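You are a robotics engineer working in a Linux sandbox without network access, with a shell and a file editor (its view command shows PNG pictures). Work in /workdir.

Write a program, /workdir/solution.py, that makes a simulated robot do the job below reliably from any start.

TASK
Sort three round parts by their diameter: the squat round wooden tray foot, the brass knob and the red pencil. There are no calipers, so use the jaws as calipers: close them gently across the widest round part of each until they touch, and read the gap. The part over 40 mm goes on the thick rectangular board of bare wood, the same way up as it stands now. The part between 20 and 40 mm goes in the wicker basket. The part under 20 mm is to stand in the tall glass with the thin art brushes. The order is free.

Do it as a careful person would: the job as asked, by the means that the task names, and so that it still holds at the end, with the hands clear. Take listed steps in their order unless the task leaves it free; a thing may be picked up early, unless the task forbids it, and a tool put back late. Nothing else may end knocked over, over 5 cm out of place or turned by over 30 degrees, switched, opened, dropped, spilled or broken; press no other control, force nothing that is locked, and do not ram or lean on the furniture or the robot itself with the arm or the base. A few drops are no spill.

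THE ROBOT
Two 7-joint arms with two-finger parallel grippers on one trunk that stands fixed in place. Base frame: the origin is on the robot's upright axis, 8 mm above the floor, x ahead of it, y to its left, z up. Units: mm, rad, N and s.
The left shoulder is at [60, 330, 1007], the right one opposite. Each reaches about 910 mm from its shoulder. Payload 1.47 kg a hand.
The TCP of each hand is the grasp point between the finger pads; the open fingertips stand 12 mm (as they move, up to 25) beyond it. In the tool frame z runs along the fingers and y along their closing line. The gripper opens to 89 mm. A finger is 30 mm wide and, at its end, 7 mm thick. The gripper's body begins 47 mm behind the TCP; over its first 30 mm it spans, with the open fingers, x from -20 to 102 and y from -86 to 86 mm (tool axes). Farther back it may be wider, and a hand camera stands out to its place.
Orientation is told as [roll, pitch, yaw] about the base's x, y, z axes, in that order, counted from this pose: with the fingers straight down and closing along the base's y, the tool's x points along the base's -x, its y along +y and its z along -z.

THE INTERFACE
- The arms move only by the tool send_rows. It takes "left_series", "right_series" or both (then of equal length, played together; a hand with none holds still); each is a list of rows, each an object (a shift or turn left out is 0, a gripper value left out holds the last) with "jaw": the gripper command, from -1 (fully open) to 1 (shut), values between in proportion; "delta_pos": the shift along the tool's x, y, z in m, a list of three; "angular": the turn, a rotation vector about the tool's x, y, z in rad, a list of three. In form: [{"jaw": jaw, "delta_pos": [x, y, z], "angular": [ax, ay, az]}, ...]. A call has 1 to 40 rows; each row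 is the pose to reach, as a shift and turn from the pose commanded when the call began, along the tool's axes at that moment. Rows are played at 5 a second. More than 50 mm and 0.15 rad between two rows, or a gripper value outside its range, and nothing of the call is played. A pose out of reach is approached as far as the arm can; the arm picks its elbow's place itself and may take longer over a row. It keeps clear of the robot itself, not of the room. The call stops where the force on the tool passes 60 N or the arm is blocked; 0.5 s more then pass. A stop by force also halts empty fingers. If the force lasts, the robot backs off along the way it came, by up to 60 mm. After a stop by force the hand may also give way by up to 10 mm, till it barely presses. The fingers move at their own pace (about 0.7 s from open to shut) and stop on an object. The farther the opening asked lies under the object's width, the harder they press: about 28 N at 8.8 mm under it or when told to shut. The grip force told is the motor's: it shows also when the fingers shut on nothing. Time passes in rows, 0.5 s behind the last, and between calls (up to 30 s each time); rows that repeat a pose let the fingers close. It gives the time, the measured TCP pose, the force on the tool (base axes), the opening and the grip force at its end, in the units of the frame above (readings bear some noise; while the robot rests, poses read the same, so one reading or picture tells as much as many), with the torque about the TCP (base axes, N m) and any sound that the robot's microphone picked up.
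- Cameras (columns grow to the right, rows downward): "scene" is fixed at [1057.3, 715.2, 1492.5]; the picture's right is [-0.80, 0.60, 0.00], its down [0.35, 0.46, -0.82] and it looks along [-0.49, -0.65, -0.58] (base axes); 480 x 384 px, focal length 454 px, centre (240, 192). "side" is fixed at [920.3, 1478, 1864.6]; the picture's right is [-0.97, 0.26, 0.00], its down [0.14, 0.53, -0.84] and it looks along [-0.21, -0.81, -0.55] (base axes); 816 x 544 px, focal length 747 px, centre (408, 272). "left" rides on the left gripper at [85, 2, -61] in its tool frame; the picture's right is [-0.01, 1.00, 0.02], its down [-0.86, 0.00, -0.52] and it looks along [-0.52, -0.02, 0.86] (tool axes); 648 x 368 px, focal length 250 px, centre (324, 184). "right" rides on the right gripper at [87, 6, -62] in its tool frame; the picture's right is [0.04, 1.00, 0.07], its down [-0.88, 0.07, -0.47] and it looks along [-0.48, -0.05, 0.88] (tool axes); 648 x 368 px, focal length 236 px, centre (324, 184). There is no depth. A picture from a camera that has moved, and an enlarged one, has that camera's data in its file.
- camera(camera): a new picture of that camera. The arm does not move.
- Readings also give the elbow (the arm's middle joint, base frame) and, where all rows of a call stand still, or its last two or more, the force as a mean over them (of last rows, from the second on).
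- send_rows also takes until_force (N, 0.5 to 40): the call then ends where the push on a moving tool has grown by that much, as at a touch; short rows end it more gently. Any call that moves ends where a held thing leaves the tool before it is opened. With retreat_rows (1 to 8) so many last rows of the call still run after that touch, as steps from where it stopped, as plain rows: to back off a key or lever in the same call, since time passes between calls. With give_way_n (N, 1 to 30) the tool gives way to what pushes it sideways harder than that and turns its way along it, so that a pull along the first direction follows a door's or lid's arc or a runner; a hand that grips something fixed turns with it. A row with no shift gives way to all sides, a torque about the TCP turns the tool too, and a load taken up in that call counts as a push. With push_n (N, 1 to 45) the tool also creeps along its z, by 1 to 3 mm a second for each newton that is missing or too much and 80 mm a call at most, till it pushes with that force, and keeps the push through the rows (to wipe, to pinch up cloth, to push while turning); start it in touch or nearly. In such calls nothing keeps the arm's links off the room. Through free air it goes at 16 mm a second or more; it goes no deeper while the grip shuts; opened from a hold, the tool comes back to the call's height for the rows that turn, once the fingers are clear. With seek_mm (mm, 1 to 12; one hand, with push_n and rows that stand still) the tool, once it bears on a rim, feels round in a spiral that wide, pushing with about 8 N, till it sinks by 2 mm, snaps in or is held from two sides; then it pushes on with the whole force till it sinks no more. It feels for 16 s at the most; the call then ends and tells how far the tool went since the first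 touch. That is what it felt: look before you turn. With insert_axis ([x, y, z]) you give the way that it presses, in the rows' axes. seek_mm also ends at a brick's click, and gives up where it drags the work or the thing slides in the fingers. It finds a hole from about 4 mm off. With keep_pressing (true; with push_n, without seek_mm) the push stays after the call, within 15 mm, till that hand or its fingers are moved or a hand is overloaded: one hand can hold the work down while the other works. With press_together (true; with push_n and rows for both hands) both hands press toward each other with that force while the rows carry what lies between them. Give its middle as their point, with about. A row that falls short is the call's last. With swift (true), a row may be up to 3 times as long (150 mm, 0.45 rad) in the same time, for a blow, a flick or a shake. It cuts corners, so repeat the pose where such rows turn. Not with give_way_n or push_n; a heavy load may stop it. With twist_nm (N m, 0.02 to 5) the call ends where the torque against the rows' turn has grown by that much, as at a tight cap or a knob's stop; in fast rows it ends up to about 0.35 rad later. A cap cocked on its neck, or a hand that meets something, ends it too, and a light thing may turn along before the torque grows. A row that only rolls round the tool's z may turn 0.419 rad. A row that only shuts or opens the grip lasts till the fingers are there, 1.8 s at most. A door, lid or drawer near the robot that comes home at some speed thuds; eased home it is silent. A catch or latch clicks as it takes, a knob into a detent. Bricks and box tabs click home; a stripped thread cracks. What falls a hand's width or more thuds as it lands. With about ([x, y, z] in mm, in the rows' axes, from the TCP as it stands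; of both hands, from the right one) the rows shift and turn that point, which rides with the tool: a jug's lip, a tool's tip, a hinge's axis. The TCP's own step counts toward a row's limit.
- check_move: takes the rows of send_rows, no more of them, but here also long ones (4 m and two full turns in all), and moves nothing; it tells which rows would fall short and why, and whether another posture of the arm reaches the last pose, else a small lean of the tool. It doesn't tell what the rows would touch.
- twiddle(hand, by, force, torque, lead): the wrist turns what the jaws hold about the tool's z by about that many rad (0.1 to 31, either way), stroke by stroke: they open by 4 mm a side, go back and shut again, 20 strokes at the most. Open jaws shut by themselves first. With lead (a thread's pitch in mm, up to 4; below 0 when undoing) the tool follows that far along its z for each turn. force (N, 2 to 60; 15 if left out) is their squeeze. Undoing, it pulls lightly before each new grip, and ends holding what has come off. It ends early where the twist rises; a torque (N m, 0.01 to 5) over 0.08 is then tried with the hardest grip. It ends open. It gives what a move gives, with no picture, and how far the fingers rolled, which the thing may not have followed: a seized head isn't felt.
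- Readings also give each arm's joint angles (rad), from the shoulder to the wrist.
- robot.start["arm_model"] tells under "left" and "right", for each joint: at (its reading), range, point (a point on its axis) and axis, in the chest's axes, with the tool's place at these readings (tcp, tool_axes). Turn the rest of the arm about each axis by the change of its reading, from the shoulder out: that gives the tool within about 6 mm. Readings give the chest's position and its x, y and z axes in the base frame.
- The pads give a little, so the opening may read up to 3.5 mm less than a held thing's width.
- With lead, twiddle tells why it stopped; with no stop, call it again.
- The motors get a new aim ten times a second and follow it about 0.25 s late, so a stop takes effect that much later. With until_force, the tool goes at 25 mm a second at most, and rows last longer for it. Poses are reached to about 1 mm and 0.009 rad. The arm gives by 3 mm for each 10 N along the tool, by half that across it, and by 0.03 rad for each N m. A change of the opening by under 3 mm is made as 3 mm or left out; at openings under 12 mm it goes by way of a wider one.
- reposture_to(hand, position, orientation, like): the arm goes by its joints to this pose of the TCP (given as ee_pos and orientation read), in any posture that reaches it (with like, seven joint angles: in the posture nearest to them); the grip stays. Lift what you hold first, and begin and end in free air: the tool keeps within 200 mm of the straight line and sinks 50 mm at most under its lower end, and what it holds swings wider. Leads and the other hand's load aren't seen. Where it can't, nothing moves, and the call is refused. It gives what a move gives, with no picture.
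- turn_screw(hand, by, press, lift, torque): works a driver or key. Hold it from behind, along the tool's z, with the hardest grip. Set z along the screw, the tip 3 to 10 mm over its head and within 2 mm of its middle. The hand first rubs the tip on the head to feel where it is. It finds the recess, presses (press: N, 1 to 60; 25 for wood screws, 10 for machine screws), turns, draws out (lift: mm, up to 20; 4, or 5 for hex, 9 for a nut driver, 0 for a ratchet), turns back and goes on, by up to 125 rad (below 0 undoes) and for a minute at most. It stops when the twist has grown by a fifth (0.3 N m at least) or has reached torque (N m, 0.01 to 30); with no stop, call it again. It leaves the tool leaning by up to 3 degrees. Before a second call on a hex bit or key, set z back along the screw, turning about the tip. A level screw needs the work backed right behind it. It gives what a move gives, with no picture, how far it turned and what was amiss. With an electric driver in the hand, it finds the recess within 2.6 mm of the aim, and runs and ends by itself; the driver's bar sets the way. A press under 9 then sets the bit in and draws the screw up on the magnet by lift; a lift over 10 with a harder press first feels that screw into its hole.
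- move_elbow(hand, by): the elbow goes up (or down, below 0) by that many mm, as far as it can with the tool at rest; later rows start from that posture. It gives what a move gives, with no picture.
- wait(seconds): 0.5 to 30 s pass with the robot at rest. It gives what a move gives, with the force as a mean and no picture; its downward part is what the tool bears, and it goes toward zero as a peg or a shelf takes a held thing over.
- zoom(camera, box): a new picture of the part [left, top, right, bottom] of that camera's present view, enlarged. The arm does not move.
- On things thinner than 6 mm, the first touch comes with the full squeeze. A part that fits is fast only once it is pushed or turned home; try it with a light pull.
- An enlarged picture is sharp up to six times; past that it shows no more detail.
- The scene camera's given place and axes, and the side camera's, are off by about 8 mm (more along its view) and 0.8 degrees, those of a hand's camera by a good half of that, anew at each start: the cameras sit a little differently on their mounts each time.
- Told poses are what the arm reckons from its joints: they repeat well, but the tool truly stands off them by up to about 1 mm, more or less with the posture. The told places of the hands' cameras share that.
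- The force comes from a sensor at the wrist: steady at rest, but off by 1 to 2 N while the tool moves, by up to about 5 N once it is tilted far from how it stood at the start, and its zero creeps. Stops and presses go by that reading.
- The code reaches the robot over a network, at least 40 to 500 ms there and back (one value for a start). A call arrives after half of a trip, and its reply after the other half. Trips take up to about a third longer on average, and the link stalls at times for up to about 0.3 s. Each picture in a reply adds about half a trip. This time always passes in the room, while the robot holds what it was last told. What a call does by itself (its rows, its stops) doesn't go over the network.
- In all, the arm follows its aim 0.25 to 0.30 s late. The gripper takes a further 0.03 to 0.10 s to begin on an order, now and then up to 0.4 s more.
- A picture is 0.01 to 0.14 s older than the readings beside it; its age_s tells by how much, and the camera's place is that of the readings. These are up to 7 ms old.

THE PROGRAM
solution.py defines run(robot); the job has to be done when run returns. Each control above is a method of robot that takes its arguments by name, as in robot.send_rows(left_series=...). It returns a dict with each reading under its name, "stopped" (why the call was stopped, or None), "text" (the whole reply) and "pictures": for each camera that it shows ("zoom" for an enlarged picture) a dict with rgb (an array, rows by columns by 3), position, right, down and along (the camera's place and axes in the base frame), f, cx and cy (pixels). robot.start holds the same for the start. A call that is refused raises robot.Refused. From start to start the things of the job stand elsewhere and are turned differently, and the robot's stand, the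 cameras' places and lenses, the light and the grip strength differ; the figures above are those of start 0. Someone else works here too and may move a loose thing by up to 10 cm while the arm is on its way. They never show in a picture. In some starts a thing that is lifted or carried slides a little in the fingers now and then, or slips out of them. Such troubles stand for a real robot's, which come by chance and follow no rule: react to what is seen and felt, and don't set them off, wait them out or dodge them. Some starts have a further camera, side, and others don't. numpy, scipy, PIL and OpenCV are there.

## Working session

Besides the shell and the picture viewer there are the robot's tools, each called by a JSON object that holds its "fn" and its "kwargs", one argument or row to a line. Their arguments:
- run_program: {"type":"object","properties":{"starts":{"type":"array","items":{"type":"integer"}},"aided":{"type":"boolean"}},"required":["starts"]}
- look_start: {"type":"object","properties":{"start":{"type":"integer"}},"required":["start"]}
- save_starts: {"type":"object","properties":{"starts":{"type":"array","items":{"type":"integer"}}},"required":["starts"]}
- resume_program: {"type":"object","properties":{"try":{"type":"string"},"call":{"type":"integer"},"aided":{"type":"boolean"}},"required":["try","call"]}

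Start 0 reads:
time: 0.0
left_ee_pos: [295.2, 257.6, 1222.5]
left_orientation: [0.0, 0.0, 0.0]
left_ft_force: [0.0, 0.0, 0.0]
left_torque: [0.0, 0.0, 0.0]
left_width: 88.7
left_gripper_force: 0.0
left_joint angles: [1.347, -0.771, -0.454, 1.796, -0.349, 2.039, -2.293]
left_elbow: [43.9, 501.1, 1250.1]
right_ee_pos: [383.9, -79.1, 1176.0]
right_orientation: [0.0, 0.0, 0.0]
right_ft_force: [0.0, 0.0, 0.0]
right_torque: [0.0, 0.0, 0.0]
right_width: 88.7
right_gripper_force: 0.1
right_joint angles: [0.653, -0.169, 0.007, 1.62, 0.0, 1.689, -2.482]
right_elbow: [62.1, -327.8, 1305.1]
chest position: [-0.0, 0.2, 1007.2]
chest axes: [[1.0, 0.0002, 0.0], [-0.0002, 1.0, 0.0], [0.0, 0.0, 1.0]]
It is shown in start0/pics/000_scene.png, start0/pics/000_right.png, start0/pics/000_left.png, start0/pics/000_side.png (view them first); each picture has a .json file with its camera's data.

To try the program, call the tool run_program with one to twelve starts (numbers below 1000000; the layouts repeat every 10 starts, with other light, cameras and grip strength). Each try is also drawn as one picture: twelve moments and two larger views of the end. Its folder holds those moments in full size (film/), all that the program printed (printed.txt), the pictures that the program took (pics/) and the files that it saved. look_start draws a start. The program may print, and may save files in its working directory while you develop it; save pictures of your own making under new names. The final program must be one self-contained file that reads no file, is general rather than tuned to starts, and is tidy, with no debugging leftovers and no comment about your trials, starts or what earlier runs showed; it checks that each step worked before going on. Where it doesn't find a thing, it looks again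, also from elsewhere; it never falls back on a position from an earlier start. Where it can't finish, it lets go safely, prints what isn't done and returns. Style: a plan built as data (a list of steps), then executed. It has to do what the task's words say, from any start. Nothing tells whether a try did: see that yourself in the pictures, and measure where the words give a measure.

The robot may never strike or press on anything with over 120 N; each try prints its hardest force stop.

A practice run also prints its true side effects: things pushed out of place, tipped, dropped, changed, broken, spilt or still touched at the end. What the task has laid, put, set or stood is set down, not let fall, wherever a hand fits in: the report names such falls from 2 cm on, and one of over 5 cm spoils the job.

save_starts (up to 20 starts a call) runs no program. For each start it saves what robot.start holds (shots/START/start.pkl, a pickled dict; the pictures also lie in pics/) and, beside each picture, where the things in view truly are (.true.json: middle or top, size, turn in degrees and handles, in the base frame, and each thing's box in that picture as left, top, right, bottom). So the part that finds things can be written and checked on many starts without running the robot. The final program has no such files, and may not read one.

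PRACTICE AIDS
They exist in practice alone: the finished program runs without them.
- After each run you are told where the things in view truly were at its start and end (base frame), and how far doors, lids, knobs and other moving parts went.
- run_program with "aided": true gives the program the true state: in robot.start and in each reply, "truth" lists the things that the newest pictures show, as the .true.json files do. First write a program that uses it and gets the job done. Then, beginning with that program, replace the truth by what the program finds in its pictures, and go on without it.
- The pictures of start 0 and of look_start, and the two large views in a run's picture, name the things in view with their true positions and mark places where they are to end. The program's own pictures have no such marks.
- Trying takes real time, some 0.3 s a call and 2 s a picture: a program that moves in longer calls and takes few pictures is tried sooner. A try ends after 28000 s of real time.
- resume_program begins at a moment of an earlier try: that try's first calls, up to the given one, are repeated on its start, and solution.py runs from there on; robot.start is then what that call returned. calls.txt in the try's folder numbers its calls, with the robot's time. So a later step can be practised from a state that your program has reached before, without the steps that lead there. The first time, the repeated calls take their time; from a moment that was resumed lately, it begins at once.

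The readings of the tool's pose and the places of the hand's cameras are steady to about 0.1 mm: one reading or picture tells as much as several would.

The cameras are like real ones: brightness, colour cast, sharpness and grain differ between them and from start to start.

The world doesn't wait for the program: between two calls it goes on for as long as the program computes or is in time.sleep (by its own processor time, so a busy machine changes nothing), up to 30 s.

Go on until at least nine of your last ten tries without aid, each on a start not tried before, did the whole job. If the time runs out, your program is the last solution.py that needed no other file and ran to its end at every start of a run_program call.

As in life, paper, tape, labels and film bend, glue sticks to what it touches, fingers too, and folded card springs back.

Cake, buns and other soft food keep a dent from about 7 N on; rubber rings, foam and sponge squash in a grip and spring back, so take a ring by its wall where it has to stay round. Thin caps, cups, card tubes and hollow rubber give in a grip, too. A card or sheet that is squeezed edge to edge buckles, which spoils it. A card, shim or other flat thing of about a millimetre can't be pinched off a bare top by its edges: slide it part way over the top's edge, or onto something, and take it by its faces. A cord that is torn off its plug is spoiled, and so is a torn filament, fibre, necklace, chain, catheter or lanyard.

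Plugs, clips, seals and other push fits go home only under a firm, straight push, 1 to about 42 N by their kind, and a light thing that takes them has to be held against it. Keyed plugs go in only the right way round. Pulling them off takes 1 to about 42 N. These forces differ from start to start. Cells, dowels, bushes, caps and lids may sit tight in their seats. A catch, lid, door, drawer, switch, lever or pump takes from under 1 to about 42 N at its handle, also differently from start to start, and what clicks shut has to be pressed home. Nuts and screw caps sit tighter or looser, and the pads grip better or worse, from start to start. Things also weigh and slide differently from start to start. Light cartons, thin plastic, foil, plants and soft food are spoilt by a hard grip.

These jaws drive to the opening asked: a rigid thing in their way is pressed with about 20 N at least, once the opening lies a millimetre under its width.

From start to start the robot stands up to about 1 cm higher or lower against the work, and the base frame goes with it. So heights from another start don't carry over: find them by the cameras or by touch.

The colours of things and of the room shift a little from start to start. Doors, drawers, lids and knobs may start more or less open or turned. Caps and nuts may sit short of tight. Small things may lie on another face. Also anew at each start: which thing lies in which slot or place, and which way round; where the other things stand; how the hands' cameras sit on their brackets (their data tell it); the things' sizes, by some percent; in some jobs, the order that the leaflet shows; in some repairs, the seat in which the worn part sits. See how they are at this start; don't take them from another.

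```bash
cd /workdir; ls -laR . | head -50; cat start0/pics/*.json; nproc; free -g; python3 -V; pip list 2>/dev/null
```

```text
.:
total 16
drwxr-xr-x  4 agent agent 4096 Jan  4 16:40 .
drwxr-xr-x 22 root  root  4096 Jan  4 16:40 ..
drwxr-xr-x  2 agent agent 4096 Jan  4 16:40 pics
drwxr-xr-x  3 agent agent 4096 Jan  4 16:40 start0

./pics:
total 8
drwxr-xr-x 2 agent agent 4096 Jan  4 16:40 .
drwxr-xr-x 4 agent agent 4096 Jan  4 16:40 ..

./start0:
total 12
drwxr-xr-x 3 agent agent 4096 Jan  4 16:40 .
drwxr-xr-x 4 agent agent 4096 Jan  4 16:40 ..
drwxr-xr-x 2 agent agent 4096 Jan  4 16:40 pics

./start0/pics:
total 1532
drwxr-xr-x 2 agent agent   4096 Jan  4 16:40 .
drwxr-xr-x 3 agent agent   4096 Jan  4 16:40 ..
-rw-r--r-- 1 agent agent    197 Jan  1  1970 000_left.json
-rw-r--r-- 1 agent agent 288789 Jan  1  1970 000_left.png
-rw-r--r-- 1 agent agent    197 Jan  1  1970 000_right.json
-rw-r--r-- 1 agent agent 316736 Jan  1  1970 000_right.png
-rw-r--r-- 1 agent agent    197 Jan  1  1970 000_scene.json
-rw-r--r-- 1 agent agent 316728 Jan  1  1970 000_scene.png
-rw-r--r-- 1 agent agent    197 Jan  1  1970 000_side.json
-rw-r--r-- 1 agent agent 610606 Jan  1  1970 000_side.png
{"position": [210.7, 261.0, 1284.1], "right": [0.0085, 0.9998, -0.0166], "down": [0.8568, 0.0014, 0.5157], "along": [0.5156, -0.0186, -0.8566], "f": 249.5, "cx": 324.0, "cy": 184.0, "age_s": 0.025}{"position": [296.7, -74.3, 1236.5], "right": [-0.0373, 0.9965, -0.0746], "down": [0.8779, 0.0684, 0.474], "along": [0.4775, -0.0478, -0.8774], "f": 236.3, "cx": 324.0, "cy": 184.0, "age_s": 0.038}{"position": [1057.3, 715.2, 1492.5], "right": [-0.8009, 0.5988, 0.0], "down": [0.3451, 0.4615, -0.8173], "along": [-0.4894, -0.6546, -0.5762], "f": 453.8, "cx": 240.0, "cy": 192.0, "age_s": 0.081}{"position": [920.3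, 1478.0, 1864.6], "right": [-0.9665, 0.2566, 0.0], "down": [0.1404, 0.5287, -0.8371], "along": [-0.2148, -0.8091, -0.5471], "f": 747.3, "cx": 408.0, "cy": 272.0, "age_s": 0.089}2
               total        used        free      shared  buff/cache   available
Mem:               3           0           3           0           0           3
Swap:              0           0           0
Python 3.13.15
```

View /workdir/start0/pics/000_scene.png

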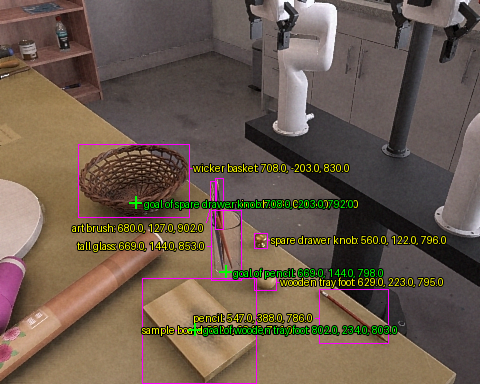

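View /workdir/start0/pics/000_right.png

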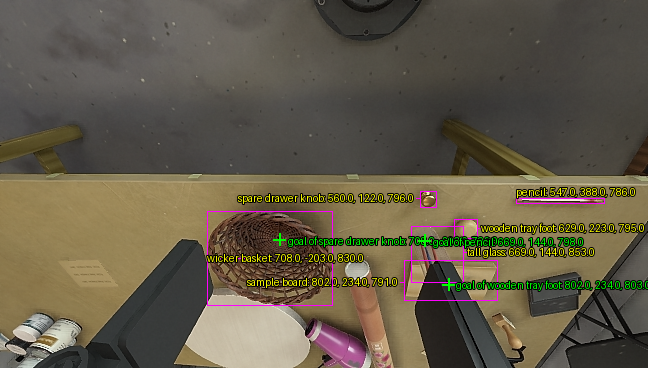

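View /workdir/start0/pics/000_left.png

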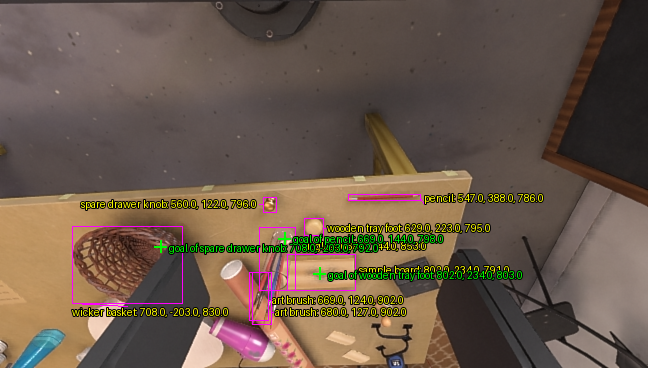

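View /workdir/start0/pics/000_side.png

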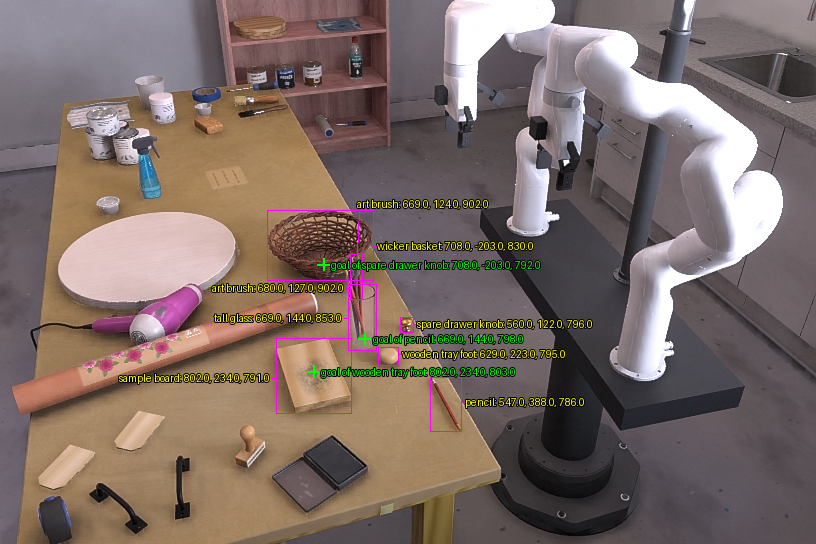

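{"fn": "save_starts", "kwargs": {
  "starts": [0,1,2,3,4,5,6,7,8,9,10,11,12,13,14,15,16,17,18,19]
}}

```text
shots/0: start.pkl, pics/000_scene.true.json, pics/000_right.true.json, pics/000_left.true.json, pics/000_side.true.json
shots/1: start.pkl, pics/000_scene.true.json, pics/000_right.true.json, pics/000_left.true.json, pics/000_side.true.json
shots/2: start.pkl, pics/000_scene.true.json, pics/000_right.true.json, pics/000_left.true.json, pics/000_side.true.json
shots/3: start.pkl, pics/000_scene.true.json, pics/000_right.true.json, pics/000_left.true.json, pics/000_side.true.json
shots/4: start.pkl, pics/000_scene.true.json, pics/000_right.true.json, pics/000_left.true.json, pics/000_side.true.json
shots/5: start.pkl, pics/000_scene.true.json, pics/000_right.true.json, pics/000_left.true.json, pics/000_side.true.json
shots/6: start.pkl, pics/000_scene.true.json, pics/000_right.true.json, pics/000_left.true.json, pics/000_side.true.json
shots/7: start.pkl, pics/000_scene.true.json, pics/000_right.true.json, pics/000_left.true.json, pics/000_side.true.json
shots/8: start.pkl, pics/000_scene.true.json, pics/000_right.true.json, pics/000_left.true.json, pics/000_side.true.json
shots/9: start.pkl, pics/000_scene.true.json, pics/000_right.true.json, pics/000_left.true.json, pics/000_side.true.json
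shots/10: start.pkl, pics/000_scene.true.json, pics/000_right.true.json, pics/000_left.true.json, pics/000_side.true.json
shots/11: start.pkl, pics/000_scene.true.json, pics/000_right.true.json, pics/000_left.true.json, pics/000_side.true.json
shots/12: start.pkl, pics/000_scene.true.json, pics/000_right.true.json, pics/000_left.true.json, pics/000_side.true.json
shots/13: start.pkl, pics/000_scene.true.json, pics/000_right.true.json, pics/000_left.true.json, pics/000_side.true.json
shots/14: start.pkl, pics/000_scene.true.json, pics/000_right.true.json, pics/000_left.true.json, pics/000_side.true.json
shots/15: start.pkl, pics/000_scene.true.json, pics/000_right.true.json, pics/000_left.true.json, pics/000_side.true.json
shots/16: start.pkl, pics/000_scene.true.json, pics/000_right.true.json, pics/000_left.true.json, pics/000_side.true.json
shots/17: start.pkl, pics/000_scene.true.json, pics/000_right.true.json, pics/000_left.true.json, pics/000_side.true.json
shots/18: start.pkl, pics/000_scene.true.json, pics/000_right.true.json, pics/000_left.true.json, pics/000_side.true.json
shots/19: start.pkl, pics/000_scene.true.json, pics/000_right.true.json, pics/000_left.true.json, pics/000_side.true.json
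```

```bash
cd /workdir; ls -R shots/0; cat shots/0/pics/000_side.true.json; echo; python3 -c "
import pickle
d=pickle.load(open('shots/0/start.pkl','rb'))
for k,v in d.items():
    if k=='pictures':
        for c,p in v.items(): print(c,{a:(b if a!='rgb' else (b.shape,b.dtype)) for a,b in p.items()})
    else: print(k,repr(v))
import cv2,scipy,numpy;print(cv2.__version__,scipy.__version__,numpy.__version__)
"; python3 -c "import torch" ; python3 -c "import sklearn"; python3 -c "import matplotlib"; python3 -c "import skimage"; which gcc g++ cc clang
```

```text
shots/0:
pics
start.pkl

shots/0/pics:
000_left.json
000_left.png
000_left.true.json
000_right.json
000_right.png
000_right.true.json
000_scene.json
000_scene.png
000_scene.true.json
000_side.json
000_side.png
000_side.true.json
{"time_s": 0.0, "things": [{"name": "wooden tray foot", "centre": [629.0, 223.0, 795.0], "size": [46.0, 46.0, 26.0], "yaw": -133.0, "tilt": 0, "foot_top_z": [782.0, 808.0], "box": [378, 347, 398, 365]}, {"name": "sample board", "centre": [802.0, 234.0, 791.0], "size": [200.0, 120.0, 18.0], "yaw": -86.0, "tilt": 0, "foot_top_z": [782.0, 800.0], "box": [276, 338, 351, 413]}, {"name": "spare drawer knob", "centre": [560.0, 122.0, 796.0], "size": [29.0, 29.0, 29.0], "yaw": -33.0, "tilt": 0, "foot_top_z": [782.0, 811.0], "box": [400, 317, 413, 332]}, {"name": "wicker basket", "centre": [708.0, -203.0, 830.0], "size": [267.0, 260.0, 97.0], "yaw": -176.0, "tilt": 0, "foot_top_z": [782.0, 879.0], "box": [267, 210, 373, 280]}, {"name": "pencil", "centre": [547.0, 388.0, 786.0], "size": [164.0, 7.0, 7.0], "yaw": 94.0, "tilt": 0, "foot_top_z": [782.0, 789.0], "box": [430, 377, 461, 431]}, {"name": "tall glass", "centre": [669.0, 144.0, 853.0], "size": [61.0, 59.0, 143.0], "yaw": -107.0, "tilt": 0,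 "foot_top_z": [782.0, 925.0], "box": [348, 284, 376, 350]}, {"name": "art brush", "centre": [669.0, 124.0, 902.0], "size": [214.0, 9.0, 9.0], "yaw": -89.0, "tilt": 84, "foot_top_z": [795.0, 1009.0], "box": [357, 253, 362, 299]}, {"name": "art brush", "centre": [680.0, 127.0, 902.0], "size": [214.0, 9.0, 9.0], "yaw": -57.0, "tilt": 87, "foot_top_z": [795.0, 1009.0], "box": [350, 254, 357, 299]}]}
stopped None
text 'time: 0.0\nleft_ee_pos: [295.2, 257.6, 1222.5]\nleft_orientation: [0.0, 0.0, 0.0]\nleft_ft_force: [0.0, 0.0, 0.0]\nleft_torque: [0.0, 0.0, 0.0]\nleft_width: 88.7\nleft_gripper_force: 0.0\nleft_joint angles: [1.347, -0.771, -0.454, 1.796, -0.349, 2.039, -2.293]\nleft_elbow: [43.9, 501.1, 1250.1]\nright_ee_pos: [383.9, -79.1, 1176.0]\nright_orientation: [0.0, 0.0, 0.0]\nright_ft_force: [0.0, 0.0, 0.0]\nright_torque: [0.0, 0.0, 0.0]\nright_width: 88.7\nright_gripper_force: 0.1\nright_joint angles: [0.653, -0.169, 0.007, 1.62, 0.0, 1.689, -2.482]\nright_elbow: [62.1, -327.8, 1305.1]\nchest position: [-0.0, 0.2, 1007.2]\nchest axes: [[1.0, 0.0002, 0.0], [-0.0002, 1.0, 0.0], [0.0, 0.0, 1.0]]'
time 0.0
left_ee_pos [295.2, 257.6, 1222.5]
left_orientation [0.0, 0.0, 0.0]
left_ft_force [0.0, 0.0, 0.0]
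left_torque [0.0, 0.0, 0.0]
left_width 88.7
left_gripper_force 0.0
left_joint angles [1.347, -0.771, -0.454, 1.796, -0.349, 2.039, -2.293]
left_elbow [43.9, 501.1, 1250.1]
right_ee_pos [383.9, -79.1, 1176.0]
right_orientation [0.0, 0.0, 0.0]
right_ft_force [0.0, 0.0, 0.0]
right_torque [0.0, 0.0, 0.0]
right_width 88.7
right_gripper_force 0.1
right_joint angles [0.653, -0.169, 0.007, 1.62, 0.0, 1.689, -2.482]
right_elbow [62.1, -327.8, 1305.1]
chest position [-0.0, 0.2, 1007.2]
chest axes [[1.0, 0.0002, 0.0], [-0.0002, 1.0, 0.0], [0.0, 0.0, 1.0]]
scene {'position': array([1057.3,  715.2, 1492.5]), 'right': array([-0.8009,  0.5988,  0.    ]), 'down': array([ 0.3451,  0.4615, -0.8173]), 'along': array([-0.4894, -0.6546, -0.5762]), 'f': 453.8, 'cx': 240.0, 'cy': 192.0, 'age_s': 0.081, 'rgb': ((384, 480, 3), dtype('uint8'))}
right {'position': array([ 296.7,  -74.3, 1236.5]), 'right': array([-0.0373,  0.9965, -0.0746]), 'down': array([0.8779, 0.0684, 0.474 ]), 'along': array([ 0.4775, -0.0478, -0.8774]), 'f': 236.3, 'cx': 324.0, 'cy': 184.0, 'age_s': 0.038, 'rgb': ((368, 648, 3), dtype('uint8'))}
left {'position': array([ 210.7,  261. , 1284.1]), 'right': array([ 0.0085,  0.9998, -0.0166]), 'down': array([0.8568, 0.0014, 0.5157]), 'along': array([ 0.5156, -0.0186, -0.8566]), 'f': 249.5, 'cx': 324.0, 'cy': 184.0, 'age_s': 0.025, 'rgb': ((368, 648, 3), dtype('uint8'))}
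side {'position': array([ 920.3, 1478. , 1864.6]), 'right': array([-0.9665,  0.2566,  0.    ]), 'down': array([ 0.1404,  0.5287, -0.8371]), 'along': array([-0.2148, -0.8091, -0.5471]), 'f': 747.3, 'cx': 408.0, 'cy': 272.0, 'age_s': 0.089, 'rgb': ((544, 816, 3), dtype('uint8'))}
arm_model {'left': {'at': [1.34687, -0.77213, -0.45361, 1.79629, -0.34994, 2.03907, -2.29319], 'range': [[-3.05433, 3.05433], [-2.02458, 2.05949], [-3.05433, 3.05433], [-0.05236, 3.15905], [-3.05433, 3.05433], [-1.65806, 3.10669], [-3.05433, 3.05433]], 'point': [[60.0, 330.0, 0.0], [60.0, 330.0, 0.0], [14.6, 529.3, 209.9], [44.5, 501.4, 242.8], [245.0, 314.4, 462.3], [245.0, 314.4, 462.3], [295.2, 257.4, 365.3]], 'axis': [[0.0, 0.0, -1.0], [0.975, 0.2221, 0.0], [0.155, -0.6802, -0.7165], [0.8067, 0.5058, -0.3057], [-0.5905, 0.6693, -0.451], [0.7498, 0.6617, 0.0003], [0.0001, -0.0005, 1.0]], 'slides': [False, False, False, False, False, False, False], 'tcp': [295.2, 257.5, 215.5], 'tool_axes': [[-1.0, -0.0007, 0.0001], [-0.0007, 1.0, 0.0005], [-0.0001, 0.0005, -1.0]]}, 'right': {'at': [0.65223, -0.16877, 0.00646, 1.61949, 0.00087, 1.68983, -2.48238], 'range': [[-3.05433, 3.05433], [-2.02458, 2.05949], [-3.05433, 3.05433], [-0.05236, 3.15905], [-3.05433, 3.05433], [-1.65806, 3.10669], [-3.05433, 3.05433]], 'point': [[60.0, -330.0, 0.0], [60.0, -330.0, 0.0], [20.9, -359.9, 288.8], [61.8, -328.2, 297.7], [323.3, -125.7, 415.6], [323.3, -125.7, 415.6], [383.5, -79.1, 318.6]], 'axis': [[0.0, 0.0, 1.0], [-0.607, 0.7947, 0.0], [-0.1334, -0.1019, 0.9858], [-0.612, 0.7909, -0.0011], [0.7851, 0.6077, 0.1196], [-0.6121, 0.7908, -0.0003], [0.0008, 0.0003, -1.0]], 'slides': [False, False, False, False, False, False, False], 'tcp': [383.7, -79.1, 168.8], 'tool_axes': [[-1.0, 0.0005, -0.0008], [0.0005, 1.0, 0.0003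], [0.0008, 0.0003, -1.0]]}}
4.12.0 1.16.1 2.3.5Traceback (most recent call last):
  File "<string>", line 1, in <module>
    import torch
ModuleNotFoundError: No module named 'torch'
Traceback (most recent call last):
  File "<string>", line 1, in <module>
    import sklearn
ModuleNotFoundError: No module named 'sklearn'
Traceback (most recent call last):
  File "<string>", line 1, in <module>
    import matplotlib
ModuleNotFoundError: No module named 'matplotlib'
Traceback (most recent call last):
  File "<string>", line 1, in <module>
    import skimage
ModuleNotFoundError: No module named 'skimage'
which: no gcc in (/usr/local/sbin:/usr/local/bin:/usr/sbin:/usr/bin:/sbin:/bin)
which: no g++ in (/usr/local/sbin:/usr/local/bin:/usr/sbin:/usr/bin:/sbin:/bin)
which: no cc in (/usr/local/sbin:/usr/local/bin:/usr/sbin:/usr/bin:/sbin:/bin)
which: no clang in (/usr/local/sbin:/usr/local/bin:/usr/sbin:/usr/bin:/sbin:/bin)
```

```bash
cd /workdir; cat > dev_common.py <<'E'
import pickle,json,glob,os,numpy as np
def load(s):
    d=pickle.load(open(f'/workdir/shots/{s}/start.pkl','rb'))
    T={}
    for f in sorted(glob.glob(f'/workdir/shots/{s}/pics/*.true.json')):
        for t in json.load(open(f))['things']:
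            k=(t['name'],tuple(t['centre']))
            T[k]=t
    return d,list(T.values())
E
python3 -c "
from dev_common import *
for s in range(20):
    d,T=load(s)
    print('--',s,list(d['pictures']),d['left_ee_pos'],d['right_ee_pos'],d['chest position'], d['pictures']['scene']['position'],d['left_orientation'])
    for t in sorted(T,key=lambda t:t['name']): print('   ',t['name'],t['centre'],t['size'],t['yaw'],t['tilt'],t['foot_top_z'])
"
```

```text
-- 0 ['scene', 'right', 'left', 'side'] [295.2, 257.6, 1222.5] [383.9, -79.1, 1176.0] [-0.0, 0.2, 1007.2] [1057.3  715.2 1492.5] [0.0, 0.0, 0.0]
    art brush [669.0, 124.0, 902.0] [214.0, 9.0, 9.0] -89.0 84 [795.0, 1009.0]
    art brush [680.0, 127.0, 902.0] [214.0, 9.0, 9.0] -57.0 87 [795.0, 1009.0]
    pencil [547.0, 388.0, 786.0] [164.0, 7.0, 7.0] 94.0 0 [782.0, 789.0]
    sample board [802.0, 234.0, 791.0] [200.0, 120.0, 18.0] -86.0 0 [782.0, 800.0]
    spare drawer knob [560.0, 122.0, 796.0] [29.0, 29.0, 29.0] -33.0 0 [782.0, 811.0]
    tall glass [669.0, 144.0, 853.0] [61.0, 59.0, 143.0] -107.0 0 [782.0, 925.0]
    wicker basket [708.0, -203.0, 830.0] [267.0, 260.0, 97.0] -176.0 0 [782.0, 879.0]
    wooden tray foot [629.0, 223.0, 795.0] [46.0, 46.0, 26.0] -133.0 0 [782.0, 808.0]
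-- 1 ['scene', 'right', 'left', 'side'] [381.4, 87.3, 1228.0] [340.0, -194.9, 1240.7] [-0.1, -0.0, 1007.0] [1106.8 -487.3 1738.3] [-0.002, -0.002, -0.002]
    art brush [580.0, -171.0, 930.0] [237.0, 10.0, 10.0] -165.0 87 [811.0, 1048.0]
    art brush [581.0, -159.0, 930.0] [237.0, 10.0, 10.0] 163.0 84 [812.0, 1048.0]
    art brush [591.0, -186.0, 930.0] [237.0, 10.0, 10.0] -116.0 90 [811.0, 1048.0]
    art brush [604.0, -186.0, 928.0] [237.0, 10.0, 10.0] -121.0 95 [810.0, 1045.0]
    pencil [706.0, 141.0, 801.0] [181.0, 8.0, 8.0] -85.0 0 [797.0, 805.0]
    sample board [799.0, 21.0, 806.0] [200.0, 120.0, 18.0] -96.0 0 [797.0, 815.0]
    spare drawer knob [577.0, 86.0, 811.0] [33.0, 33.0, 28.0] -139.0 0 [797.0, 825.0]
    tall glass [602.0, -166.0, 876.0] [67.0, 66.0, 158.0] 145.0 0 [797.0, 955.0]
    wicker basket [611.0, -417.0, 846.0] [304.0, 296.0, 98.0] -88.0 0 [797.0, 895.0]
    wooden tray foot [552.0, 27.0, 810.0] [46.0, 46.0, 26.0] -101.0 0 [797.0, 823.0]
-- 2 ['scene', 'right', 'left', 'side'] [354.3, 167.0, 1259.3] [369.7, -129.1, 1250.6] [-0.2, -0.1, 1007.1] [ 769.8  433.9 1759.6] [0.0, 0.002, 0.0]
    art brush [651.0, 126.0, 924.0] [240.0, 10.0, 10.0] 26.0 95 [805.0, 1044.0]
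    art brush [662.0, 119.0, 926.0] [240.0, 10.0, 10.0] 30.0 90 [806.0, 1046.0]
    art brush [656.0, 90.0, 926.0] [240.0, 10.0, 10.0] -50.0 84 [806.0, 1046.0]
    pencil [725.0, 226.0, 795.0] [184.0, 8.0, 8.0] -1.0 0 [791.0, 800.0]
    sample board [762.0, 69.0, 800.0] [200.0, 120.0, 18.0] -94.0 0 [791.0, 809.0]
    spare drawer knob [523.0, 74.0, 805.0] [30.0, 30.0, 27.0] -40.0 0 [791.0, 818.0]
    tall glass [642.0, 107.0, 871.0] [68.0, 67.0, 160.0] -68.0 0 [791.0, 952.0]
    wicker basket [580.0, -378.0, 838.0] [274.0, 267.0, 93.0] -82.0 0 [791.0, 885.0]
    wooden tray foot [516.0, -83.0, 804.0] [46.0, 46.0, 26.0] -105.0 0 [791.0, 817.0]
-- 3 ['scene', 'right', 'left', 'side'] [347.1, 181.4, 1218.2] [366.9, -136.5, 1252.0] [0.1, -0.1, 1007.0] [ 887.8  714.3 2069.9] [0.0, 0.0, 0.002]
    art brush [659.0, 165.0, 910.0] [227.0, 9.0, 10.0] 51.0 95 [797.0, 1023.0]
    art brush [672.0, 163.0, 912.0] [227.0, 9.0, 10.0] 55.0 90 [798.0, 1025.0]
    art brush [678.0, 136.0, 912.0] [227.0, 9.0, 10.0] -24.0 84 [798.0, 1025.0]
    art brush [681.0, 148.0, 912.0] [227.0, 9.0, 10.0] 8.0 87 [798.0, 1025.0]
    pencil [539.0, 326.0, 788.0] [174.0, 8.0, 8.0] 109.0 0 [784.0, 792.0]
    sample board [780.0, 102.0, 793.0] [200.0, 120.0, 18.0] -89.0 0 [784.0, 802.0]
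    spare drawer knob [642.0, 29.0, 798.0] [31.0, 31.0, 28.0] -165.0 0 [784.0, 812.0]
    tall glass [659.0, 145.0, 860.0] [65.0, 63.0, 151.0] -43.0 0 [784.0, 936.0]
    wicker basket [677.0, -346.0, 827.0] [276.0, 269.0, 86.0] 87.0 0 [784.0, 871.0]
    wooden tray foot [558.0, 94.0, 797.0] [46.0, 46.0, 26.0] 29.0 0 [784.0, 810.0]
-- 4 ['scene', 'right', 'left', 'side'] [330.2, 210.1, 1158.3] [367.7, -132.4, 1179.3] [0.0, -0.1, 1006.8] [1062.2  627.3 1510.5] [0.002, 0.002, 0.002]
    art brush [632.0, -54.0, 923.0] [226.0, 9.0, 10.0] -161.0 84 [810.0, 1036.0]
    art brush [638.0, -64.0, 923.0] [226.0, 9.0, 10.0] -130.0 87 [809.0, 1036.0]
    art brush [655.0, -69.0, 923.0] [226.0, 9.0, 10.0] -83.0 90 [809.0, 1036.0]
    art brush [666.0, -62.0, 921.0] [226.0, 9.0, 10.0] -86.0 95 [809.0, 1033.0]
    pencil [566.0, 325.0, 800.0] [173.0, 8.0, 8.0] -14.0 0 [796.0, 803.0]
    sample board [768.0, 221.0, 805.0] [200.0, 120.0, 18.0] -84.0 0 [796.0, 814.0]
    spare drawer knob [570.0, 199.0, 809.0] [32.0, 32.0, 26.0] 160.0 0 [796.0, 822.0]
    tall glass [652.0, -47.0, 871.0] [64.0, 63.0, 151.0] -180.0 0 [796.0, 946.0]
    wicker basket [695.0, -365.0, 842.0] [265.0, 258.0, 92.0] -48.0 0 [796.0, 887.0]
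    wooden tray foot [543.0, 33.0, 809.0] [46.0, 46.0, 26.0] 151.0 0 [796.0, 822.0]
-- 5 ['scene', 'right', 'left', 'side'] [365.8, 139.4, 1253.0] [362.9, -146.0, 1228.6] [0.0, -0.1, 1006.9] [1615.8 -141.2 1739.3] [0.0, 0.0, 0.0]
    art brush [534.0, -109.0, 915.0] [224.0, 9.0, 10.0] -168.0 84 [803.0, 1027.0]
    art brush [539.0, -120.0, 915.0] [224.0, 9.0, 10.0] -136.0 87 [803.0, 1027.0]
    art brush [556.0, -127.0, 915.0] [224.0, 9.0, 10.0] -88.0 90 [803.0, 1027.0]
    art brush [567.0, -121.0, 913.0] [224.0, 9.0, 10.0] -91.0 95 [802.0, 1025.0]
    pencil [606.0, 303.0, 793.0] [171.0, 8.0, 8.0] 26.0 1 [789.0, 797.0]
    sample board [774.0, 79.0, 798.0] [200.0, 120.0, 18.0] -91.0 0 [789.0, 807.0]
    spare drawer knob [531.0, 141.0, 802.0] [30.0, 30.0, 25.0] -166.0 0 [789.0, 815.0]
    tall glass [555.0, -105.0, 864.0] [64.0, 62.0, 149.0] 174.0 0 [789.0, 939.0]
    wicker basket [660.0, -320.0, 833.0] [266.0, 259.0, 88.0] -91.0 0 [789.0, 877.0]
    wooden tray foot [526.0, 41.0, 802.0] [46.0, 46.0, 26.0] 6.0 0 [789.0, 815.0]
-- 6 ['scene', 'right', 'left', 'side'] [333.6, 205.2, 1170.6] [366.2, -137.5, 1167.1] [-0.1, -0.1, 1007.1] [ 760.7  774.1 1547.3] [0.0, 0.0, 0.0]
    art brush [581.0, 34.0, 918.0] [234.0, 10.0, 10.0] -78.0 84 [802.0, 1035.0]
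    art brush [592.0, 39.0, 918.0] [234.0, 10.0, 10.0] -46.0 87 [801.0, 1035.0]
    art brush [593.0, 68.0, 916.0] [234.0, 10.0, 10.0] -2.0 95 [801.0, 1032.0]
    art brush [600.0, 56.0, 918.0] [234.0, 10.0, 10.0] 2.0 90 [801.0, 1035.0]
    pencil [758.0, 355.0, 791.0] [179.0, 8.0, 8.0] -168.0 0 [787.0, 795.0]
    sample board [828.0, 89.0, 796.0] [200.0, 120.0, 18.0] -96.0 0 [787.0, 805.0]
    spare drawer knob [676.0, 88.0, 800.0] [31.0, 31.0, 26.0] 67.0 0 [787.0, 814.0]
    tall glass [577.0, 56.0, 865.0] [66.0, 65.0, 156.0] -96.0 0 [787.0, 943.0]
    wicker basket [642.0, -465.0, 836.0] [308.0, 300.0, 97.0] 2.0 0 [787.0, 884.0]
    wooden tray foot [595.0, 184.0, 800.0] [46.0, 46.0, 26.0] 168.0 0 [787.0, 813.0]
-- 7 ['scene', 'right', 'left', 'side'] [318.6, 227.5, 1194.8] [376.1, -107.7, 1167.3] [-0.0, 0.0, 1006.9] [1082.6  644.3 2020.7] [0.0, 0.0, 0.002]
    art brush [629.0, -4.0, 909.0] [229.0, 9.0, 10.0] 171.0 90 [794.0, 1023.0]
    art brush [633.0, -17.0, 907.0] [229.0, 9.0, 10.0] 168.0 95 [793.0, 1020.0]
    art brush [639.0, 11.0, 909.0] [229.0, 9.0, 10.0] 124.0 87 [794.0, 1023.0]
    art brush [651.0, 14.0, 909.0] [229.0, 9.0, 10.0] 92.0 84 [795.0, 1023.0]
    pencil [659.0, 300.0, 784.0] [175.0, 8.0, 8.0] 82.0 0 [780.0, 788.0]
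    sample board [761.0, 177.0, 789.0] [200.0, 120.0, 18.0] -89.0 0 [780.0, 798.0]
    spare drawer knob [524.0, 196.0, 795.0] [32.0, 32.0, 29.0] -98.0 0 [780.0, 809.0]
    tall glass [651.0, -8.0, 857.0] [65.0, 63.0, 152.0] 74.0 0 [780.0, 933.0]
    wicker basket [672.0, -302.0, 823.0] [302.0, 294.0, 85.0] -174.0 0 [780.0, 865.0]
    wooden tray foot [615.0, 125.0, 793.0] [46.0, 46.0, 26.0] -170.0 0 [780.0, 806.0]
-- 8 ['scene', 'right', 'left', 'side'] [357.2, 160.3, 1160.1] [377.1, -104.9, 1160.9] [0.1, 0.2, 1007.1] [1114.9  555.6 1545.4] [0.0, 0.0, 0.0]
    art brush [556.0, -35.0, 918.0] [242.0, 10.0, 10.0] 168.0 90 [797.0, 1039.0]
    art brush [560.0, -48.0, 917.0] [242.0, 10.0, 10.0] 164.0 95 [797.0, 1037.0]
    art brush [567.0, -20.0, 918.0] [242.0, 10.0, 10.0] 121.0 87 [797.0, 1039.0]
    art brush [580.0, -17.0, 919.0] [242.0, 10.0, 10.0] 89.0 84 [798.0, 1039.0]
    pencil [615.0, 253.0, 787.0] [185.0, 8.0, 8.0] -11.0 0 [783.0, 791.0]
    sample board [795.0, 235.0, 792.0] [200.0, 120.0, 18.0] 83.0 0 [783.0, 801.0]
    spare drawer knob [569.0, 182.0, 796.0] [30.0, 30.0, 27.0] -57.0 0 [783.0, 809.0]
    tall glass [579.0, -40.0, 863.0] [69.0, 67.0, 161.0] 70.0 0 [783.0, 944.0]
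    wicker basket [727.0, -367.0, 827.0] [297.0, 289.0, 88.0] 91.0 0 [783.0, 870.0]
    wooden tray foot [656.0, 49.0, 796.0] [46.0, 46.0, 26.0] 103.0 0 [783.0, 809.0]
-- 9 ['scene', 'right', 'left', 'side'] [363.3, 145.5, 1194.8] [353.7, -168.3, 1197.8] [0.3, 0.1, 1007.1] [ 767.   429.5 1786.1] [-0.002, 0.0, 0.0]
    art brush [674.0, -110.0, 920.0] [240.0, 10.0, 10.0] -143.0 84 [800.0, 1040.0]
    art brush [684.0, -118.0, 920.0] [240.0, 10.0, 10.0] -111.0 87 [800.0, 1040.0]
    art brush [703.0, -118.0, 920.0] [240.0, 10.0, 10.0] -64.0 90 [800.0, 1040.0]
    art brush [711.0, -107.0, 918.0] [240.0, 10.0, 10.0] -67.0 95 [799.0, 1037.0]
    pencil [688.0, 265.0, 789.0] [183.0, 8.0, 8.0] 0.0 0 [785.0, 794.0]
    sample board [838.0, 36.0, 794.0] [200.0, 120.0, 18.0] -97.0 0 [785.0, 803.0]
    spare drawer knob [669.0, 143.0, 799.0] [30.0, 30.0, 28.0] -151.0 0 [785.0, 813.0]
    tall glass [692.0, -97.0, 865.0] [68.0, 67.0, 160.0] -161.0 0 [785.0, 945.0]
    wicker basket [634.0, -461.0, 830.0] [280.0, 272.0, 89.0] -21.0 0 [785.0, 874.0]
    wooden tray foot [736.0, 50.0, 798.0] [46.0, 46.0, 26.0] -84.0 0 [785.0, 811.0]
-- 10 ['scene', 'right', 'left', 'side'] [328.8, 212.9, 1142.1] [384.1, -72.8, 1212.5] [-0.2, -0.1, 1007.0] [1017.7  701.3 1546. ] [0.0, 0.0, 0.0]
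    art brush [669.0, 124.0, 902.0] [214.0, 9.0, 9.0] -89.0 84 [795.0, 1009.0]
    art brush [680.0, 127.0, 902.0] [214.0, 9.0, 9.0] -57.0 87 [795.0, 1009.0]
    art brush [686.0, 152.0, 900.0] [214.0, 9.0, 9.0] -13.0 95 [794.0, 1006.0]
    art brush [690.0, 140.0, 902.0] [214.0, 9.0, 9.0] -10.0 90 [795.0, 1009.0]
    pencil [547.0, 388.0, 786.0] [164.0, 7.0, 7.0] 94.0 0 [782.0, 789.0]
    sample board [802.0, 234.0, 791.0] [200.0, 120.0, 18.0] -86.0 0 [782.0, 800.0]
    spare drawer knob [560.0, 122.0, 796.0] [29.0, 29.0, 29.0] -33.0 0 [782.0, 811.0]
    tall glass [669.0, 144.0, 853.0] [61.0, 59.0, 143.0] -107.0 0 [782.0, 925.0]
    wicker basket [708.0, -203.0, 830.0] [267.0, 260.0, 97.0] -176.0 0 [782.0, 879.0]
    wooden tray foot [629.0, 223.0, 795.0] [46.0, 46.0, 26.0] -133.0 0 [782.0, 808.0]
-- 11 ['scene', 'right', 'left', 'side'] [364.0, 143.9, 1246.2] [347.6, -180.4, 1246.1] [-0.1, 0.1, 1007.0] [ 659.   557.2 1631.8] [0.0, 0.0, 0.0]
    art brush [580.0, -171.0, 930.0] [237.0, 10.0, 10.0] -165.0 87 [811.0, 1048.0]
    art brush [581.0, -159.0, 930.0] [237.0, 10.0, 10.0] 163.0 84 [812.0, 1048.0]
    art brush [591.0, -186.0, 930.0] [237.0, 10.0, 10.0] -116.0 90 [811.0, 1048.0]
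    art brush [604.0, -186.0, 928.0] [237.0, 10.0, 10.0] -121.0 95 [810.0, 1045.0]
    pencil [706.0, 141.0, 801.0] [181.0, 8.0, 8.0] -85.0 0 [797.0, 805.0]
    sample board [799.0, 21.0, 806.0] [200.0, 120.0, 18.0] -96.0 0 [797.0, 815.0]
    spare drawer knob [577.0, 86.0, 811.0] [33.0, 33.0, 28.0] -139.0 0 [797.0, 825.0]
    tall glass [602.0, -166.0, 876.0] [67.0, 66.0, 158.0] 145.0 0 [797.0, 955.0]
    wicker basket [611.0, -417.0, 846.0] [304.0, 296.0, 98.0] -88.0 0 [797.0, 895.0]
    wooden tray foot [552.0, 27.0, 810.0] [46.0, 46.0, 26.0] -101.0 0 [797.0, 823.0]
-- 12 ['scene', 'right', 'left', 'side'] [304.2, 98.8, 1248.9] [360.0, -154.8, 1212.5] [-0.1, -0.1, 1006.9] [ 841.   408.9 1752.4] [-0.002, 0.0, 0.0]
    pencil [725.0, 226.0, 795.0] [184.0, 8.0, 8.0] -1.0 0 [791.0, 800.0]
    sample board [762.0, 69.0, 800.0] [200.0, 120.0, 18.0] -94.0 0 [791.0, 809.0]
    spare drawer knob [523.0, 74.0, 805.0] [30.0, 30.0, 27.0] -40.0 0 [791.0, 818.0]
    tall glass [642.0, 107.0, 871.0] [68.0, 67.0, 160.0] -68.0 0 [791.0, 952.0]
    wicker basket [580.0, -378.0, 838.0] [274.0, 267.0, 93.0] -82.0 0 [791.0, 885.0]
    wooden tray foot [516.0, -83.0, 804.0] [46.0, 46.0, 26.0] -105.0 0 [791.0, 817.0]
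-- 13 ['scene', 'right', 'left', 'side'] [327.4, 215.2, 1256.3] [367.4, -133.3, 1198.5] [0.1, 0.1, 1006.8] [ 670.7 -654.  1782.1] [0.0, -0.004, 0.002]
    pencil [539.0, 326.0, 788.0] [174.0, 8.0, 8.0] 109.0 0 [784.0, 792.0]
    sample board [780.0, 102.0, 793.0] [200.0, 120.0, 18.0] -89.0 0 [784.0, 802.0]
    spare drawer knob [642.0, 29.0, 798.0] [31.0, 31.0, 28.0] -165.0 0 [784.0, 812.0]
    tall glass [659.0, 145.0, 860.0] [65.0, 63.0, 151.0] -43.0 0 [784.0, 936.0]
    wicker basket [677.0, -346.0, 827.0] [276.0, 269.0, 86.0] 87.0 0 [784.0, 871.0]
    wooden tray foot [558.0, 94.0, 797.0] [46.0, 46.0, 26.0] 29.0 0 [784.0, 810.0]
-- 14 ['scene', 'right', 'left', 'side'] [347.3, 180.0, 1211.5] [367.6, -135.3, 1188.7] [0.0, -0.1, 1007.1] [1427.4  407.  1947.9] [0.0, 0.002, 0.0]
    art brush [632.0, -54.0, 923.0] [226.0, 9.0, 10.0] -161.0 84 [810.0, 1036.0]
    art brush [638.0, -64.0, 923.0] [226.0, 9.0, 10.0] -130.0 87 [809.0, 1036.0]
    art brush [655.0, -69.0, 923.0] [226.0, 9.0, 10.0] -83.0 90 [809.0, 1036.0]
    art brush [666.0, -62.0, 921.0] [226.0, 9.0, 10.0] -86.0 95 [809.0, 1033.0]
    pencil [566.0, 325.0, 800.0] [173.0, 8.0, 8.0] -14.0 0 [796.0, 803.0]
    sample board [768.0, 221.0, 805.0] [200.0, 120.0, 18.0] -84.0 0 [796.0, 814.0]
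    spare drawer knob [570.0, 199.0, 809.0] [32.0, 32.0, 26.0] 160.0 0 [796.0, 822.0]
    tall glass [652.0, -47.0, 871.0] [64.0, 63.0, 151.0] -180.0 0 [796.0, 946.0]
    wicker basket [695.0, -365.0, 842.0] [265.0, 258.0, 92.0] -48.0 0 [796.0, 887.0]
    wooden tray foot [543.0, 33.0, 809.0] [46.0, 46.0, 26.0] 151.0 0 [796.0, 822.0]
-- 15 ['scene', 'right', 'left', 'side'] [364.7, 142.6, 1159.5] [372.8, -121.2, 1190.6] [-0.2, -0.0, 1007.1] [ 316.5 -780.8 1558.1] [0.002, 0.002, 0.0]
    art brush [534.0, -109.0, 915.0] [224.0, 9.0, 10.0] -168.0 84 [803.0, 1027.0]
    art brush [539.0, -120.0, 915.0] [224.0, 9.0, 10.0] -136.0 87 [803.0, 1027.0]
    art brush [556.0, -127.0, 915.0] [224.0, 9.0, 10.0] -88.0 90 [803.0, 1027.0]
    art brush [567.0, -121.0, 913.0] [224.0, 9.0, 10.0] -91.0 95 [802.0, 1025.0]
    pencil [606.0, 303.0, 793.0] [171.0, 8.0, 8.0] 26.0 1 [789.0, 797.0]
    sample board [774.0, 79.0, 798.0] [200.0, 120.0, 18.0] -91.0 0 [789.0, 807.0]
    spare drawer knob [531.0, 141.0, 802.0] [30.0, 30.0, 25.0] -166.0 0 [789.0, 815.0]
    tall glass [555.0, -105.0, 864.0] [64.0, 62.0, 149.0] 174.0 0 [789.0, 939.0]
    wicker basket [660.0, -320.0, 833.0] [266.0, 259.0, 88.0] -91.0 0 [789.0, 877.0]
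    wooden tray foot [526.0, 41.0, 802.0] [46.0, 46.0, 26.0] 6.0 0 [789.0, 815.0]
-- 16 ['scene', 'right', 'left', 'side'] [342.7, 188.6, 1153.8] [379.0, -98.1, 1192.4] [-0.1, 0.2, 1007.1] [1212.7  168.4 1812.2] [0.0, 0.0, -0.002]
    art brush [581.0, 34.0, 918.0] [234.0, 10.0, 10.0] -78.0 84 [802.0, 1035.0]
    art brush [593.0, 68.0, 916.0] [234.0, 10.0, 10.0] -2.0 95 [801.0, 1032.0]
    art brush [592.0, 39.0, 918.0] [234.0, 10.0, 10.0] -46.0 87 [801.0, 1035.0]
    art brush [600.0, 56.0, 918.0] [234.0, 10.0, 10.0] 2.0 90 [801.0, 1035.0]
    pencil [758.0, 355.0, 791.0] [179.0, 8.0, 8.0] -168.0 0 [787.0, 795.0]
    sample board [828.0, 89.0, 796.0] [200.0, 120.0, 18.0] -96.0 0 [787.0, 805.0]
    spare drawer knob [676.0, 88.0, 800.0] [31.0, 31.0, 26.0] 67.0 0 [787.0, 814.0]
    tall glass [577.0, 56.0, 865.0] [66.0, 65.0, 156.0] -96.0 0 [787.0, 943.0]
    wicker basket [642.0, -465.0, 836.0] [308.0, 300.0, 97.0] 2.0 0 [787.0, 884.0]
    wooden tray foot [595.0, 184.0, 800.0] [46.0, 46.0, 26.0] 168.0 0 [787.0, 813.0]
-- 17 ['scene', 'right', 'left', 'side'] [349.6, 176.0, 1233.8] [370.1, -128.7, 1225.2] [0.2, 0.1, 1006.9] [ 956.8  407.6 1783.6] [0.0, 0.0, -0.002]
    art brush [629.0, -4.0, 909.0] [229.0, 9.0, 10.0] 171.0 90 [794.0, 1023.0]
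    art brush [633.0, -17.0, 907.0] [229.0, 9.0, 10.0] 168.0 95 [793.0, 1020.0]
    art brush [639.0, 11.0, 909.0] [229.0, 9.0, 10.0] 124.0 87 [794.0, 1023.0]
    art brush [651.0, 14.0, 909.0] [229.0, 9.0, 10.0] 93.0 84 [795.0, 1023.0]
    pencil [659.0, 300.0, 784.0] [175.0, 8.0, 8.0] 82.0 0 [780.0, 788.0]
    sample board [761.0, 177.0, 789.0] [200.0, 120.0, 18.0] -89.0 0 [780.0, 798.0]
    spare drawer knob [524.0, 196.0, 795.0] [32.0, 32.0, 29.0] -98.0 0 [780.0, 809.0]
    tall glass [651.0, -8.0, 857.0] [65.0, 63.0, 152.0] 74.0 0 [780.0, 933.0]
    wicker basket [672.0, -302.0, 823.0] [302.0, 294.0, 85.0] -174.0 0 [780.0, 865.0]
    wooden tray foot [615.0, 125.0, 793.0] [46.0, 46.0, 26.0] -170.0 0 [780.0, 806.0]
-- 18 ['scene', 'right', 'left', 'side'] [334.2, 202.5, 1263.6] [378.9, -98.4, 1232.8] [0.0, 0.1, 1007.0] [ 828.3  680.2 2083.5] [0.0, 0.0, -0.002]
    art brush [556.0, -35.0, 918.0] [242.0, 10.0, 10.0] 168.0 90 [797.0, 1039.0]
    art brush [560.0, -48.0, 917.0] [242.0, 10.0, 10.0] 164.0 95 [797.0, 1037.0]
    art brush [567.0, -20.0, 918.0] [242.0, 10.0, 10.0] 121.0 87 [797.0, 1039.0]
    art brush [580.0, -17.0, 919.0] [242.0, 10.0, 10.0] 89.0 84 [798.0, 1039.0]
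    pencil [615.0, 253.0, 787.0] [185.0, 8.0, 8.0] -11.0 0 [783.0, 791.0]
    sample board [795.0, 235.0, 792.0] [200.0, 120.0, 18.0] 83.0 0 [783.0, 801.0]
    spare drawer knob [569.0, 182.0, 796.0] [30.0, 30.0, 27.0] -57.0 0 [783.0, 809.0]
    tall glass [579.0, -40.0, 863.0] [69.0, 67.0, 161.0] 70.0 0 [783.0, 944.0]
    wicker basket [727.0, -367.0, 827.0] [297.0, 289.0, 88.0] 91.0 0 [783.0, 870.0]
    wooden tray foot [656.0, 49.0, 796.0] [46.0, 46.0, 26.0] 103.0 0 [783.0, 809.0]
-- 19 ['scene', 'right', 'left', 'side'] [365.2, 141.1, 1201.9] [356.4, -160.9, 1178.6] [0.1, 0.2, 1006.9] [ 961.5  502.8 1642.6] [0.0, 0.0, 0.0]
    art brush [674.0, -110.0, 920.0] [240.0, 10.0, 10.0] -143.0 84 [800.0, 1040.0]
    art brush [684.0, -118.0, 920.0] [240.0, 10.0, 10.0] -111.0 87 [800.0, 1040.0]
    art brush [703.0, -118.0, 920.0] [240.0, 10.0, 10.0] -64.0 90 [800.0, 1040.0]
    art brush [711.0, -107.0, 918.0] [240.0, 10.0, 10.0] -67.0 95 [799.0, 1037.0]
    pencil [688.0, 265.0, 789.0] [183.0, 8.0, 8.0] 0.0 0 [785.0, 794.0]
    sample board [838.0, 36.0, 794.0] [200.0, 120.0, 18.0] -97.0 0 [785.0, 803.0]
    spare drawer knob [669.0, 143.0, 799.0] [30.0, 30.0, 28.0] -151.0 0 [785.0, 813.0]
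    tall glass [692.0, -97.0, 865.0] [68.0, 67.0, 160.0] -161.0 0 [785.0, 945.0]
    wicker basket [634.0, -461.0, 830.0] [280.0, 272.0, 89.0] -21.0 0 [785.0, 874.0]
    wooden tray foot [736.0, 50.0, 798.0] [46.0, 46.0, 26.0] -84.0 0 [785.0, 811.0]
```

```bash
cd /workdir; mkdir -p v; python3 -c "
from dev_common import *
import cv2
for name,c,cols in [('side','side',2),('left','left',2),('right','right',2),('scene','scene',4)]:
  for k,rng in enumerate([range(0,6),range(6,12)] if c!='scene' else [range(0,12)]):
    ims=[load(s)[0]['pictures'][c]['rgb'] for s in rng]
    h=max(i.shape[0] for i in ims); w=max(i.shape[1] for i in ims)
    print([i.shape for i in ims])
    ims=[cv2.copyMakeBorder(i,0,h-i.shape[0],0,w-i.shape[1],0) for i in ims]
    M=np.vstack([np.hstack(ims[i:i+cols]) for i in range(0,len(ims),cols)])
    cv2.imwrite(f'v/{name}{k}.png',M[...,::-1])
"
```

```text
[(544, 816, 3), (544, 816, 3), (544, 816, 3), (544, 816, 3), (544, 816, 3), (544, 816, 3)]
[(544, 816, 3), (544, 816, 3), (544, 816, 3), (544, 816, 3), (544, 816, 3), (544, 816, 3)]
[(368, 648, 3), (368, 648, 3), (368, 648, 3), (368, 648, 3), (368, 648, 3), (368, 648, 3)]
[(368, 648, 3), (368, 648, 3), (368, 648, 3), (368, 648, 3), (368, 648, 3), (368, 648, 3)]
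[(368, 648, 3), (368, 648, 3), (368, 648, 3), (368, 648, 3), (368, 648, 3), (368, 648, 3)]
[(368, 648, 3), (368, 648, 3), (368, 648, 3), (368, 648, 3), (368, 648, 3), (368, 648, 3)]
[(384, 480, 3), (384, 480, 3), (384, 480, 3), (384, 480, 3), (384, 480, 3), (384, 480, 3), (384, 480, 3), (384, 480, 3), (384, 480, 3), (384, 480, 3), (384, 480, 3), (384, 480, 3)]
```

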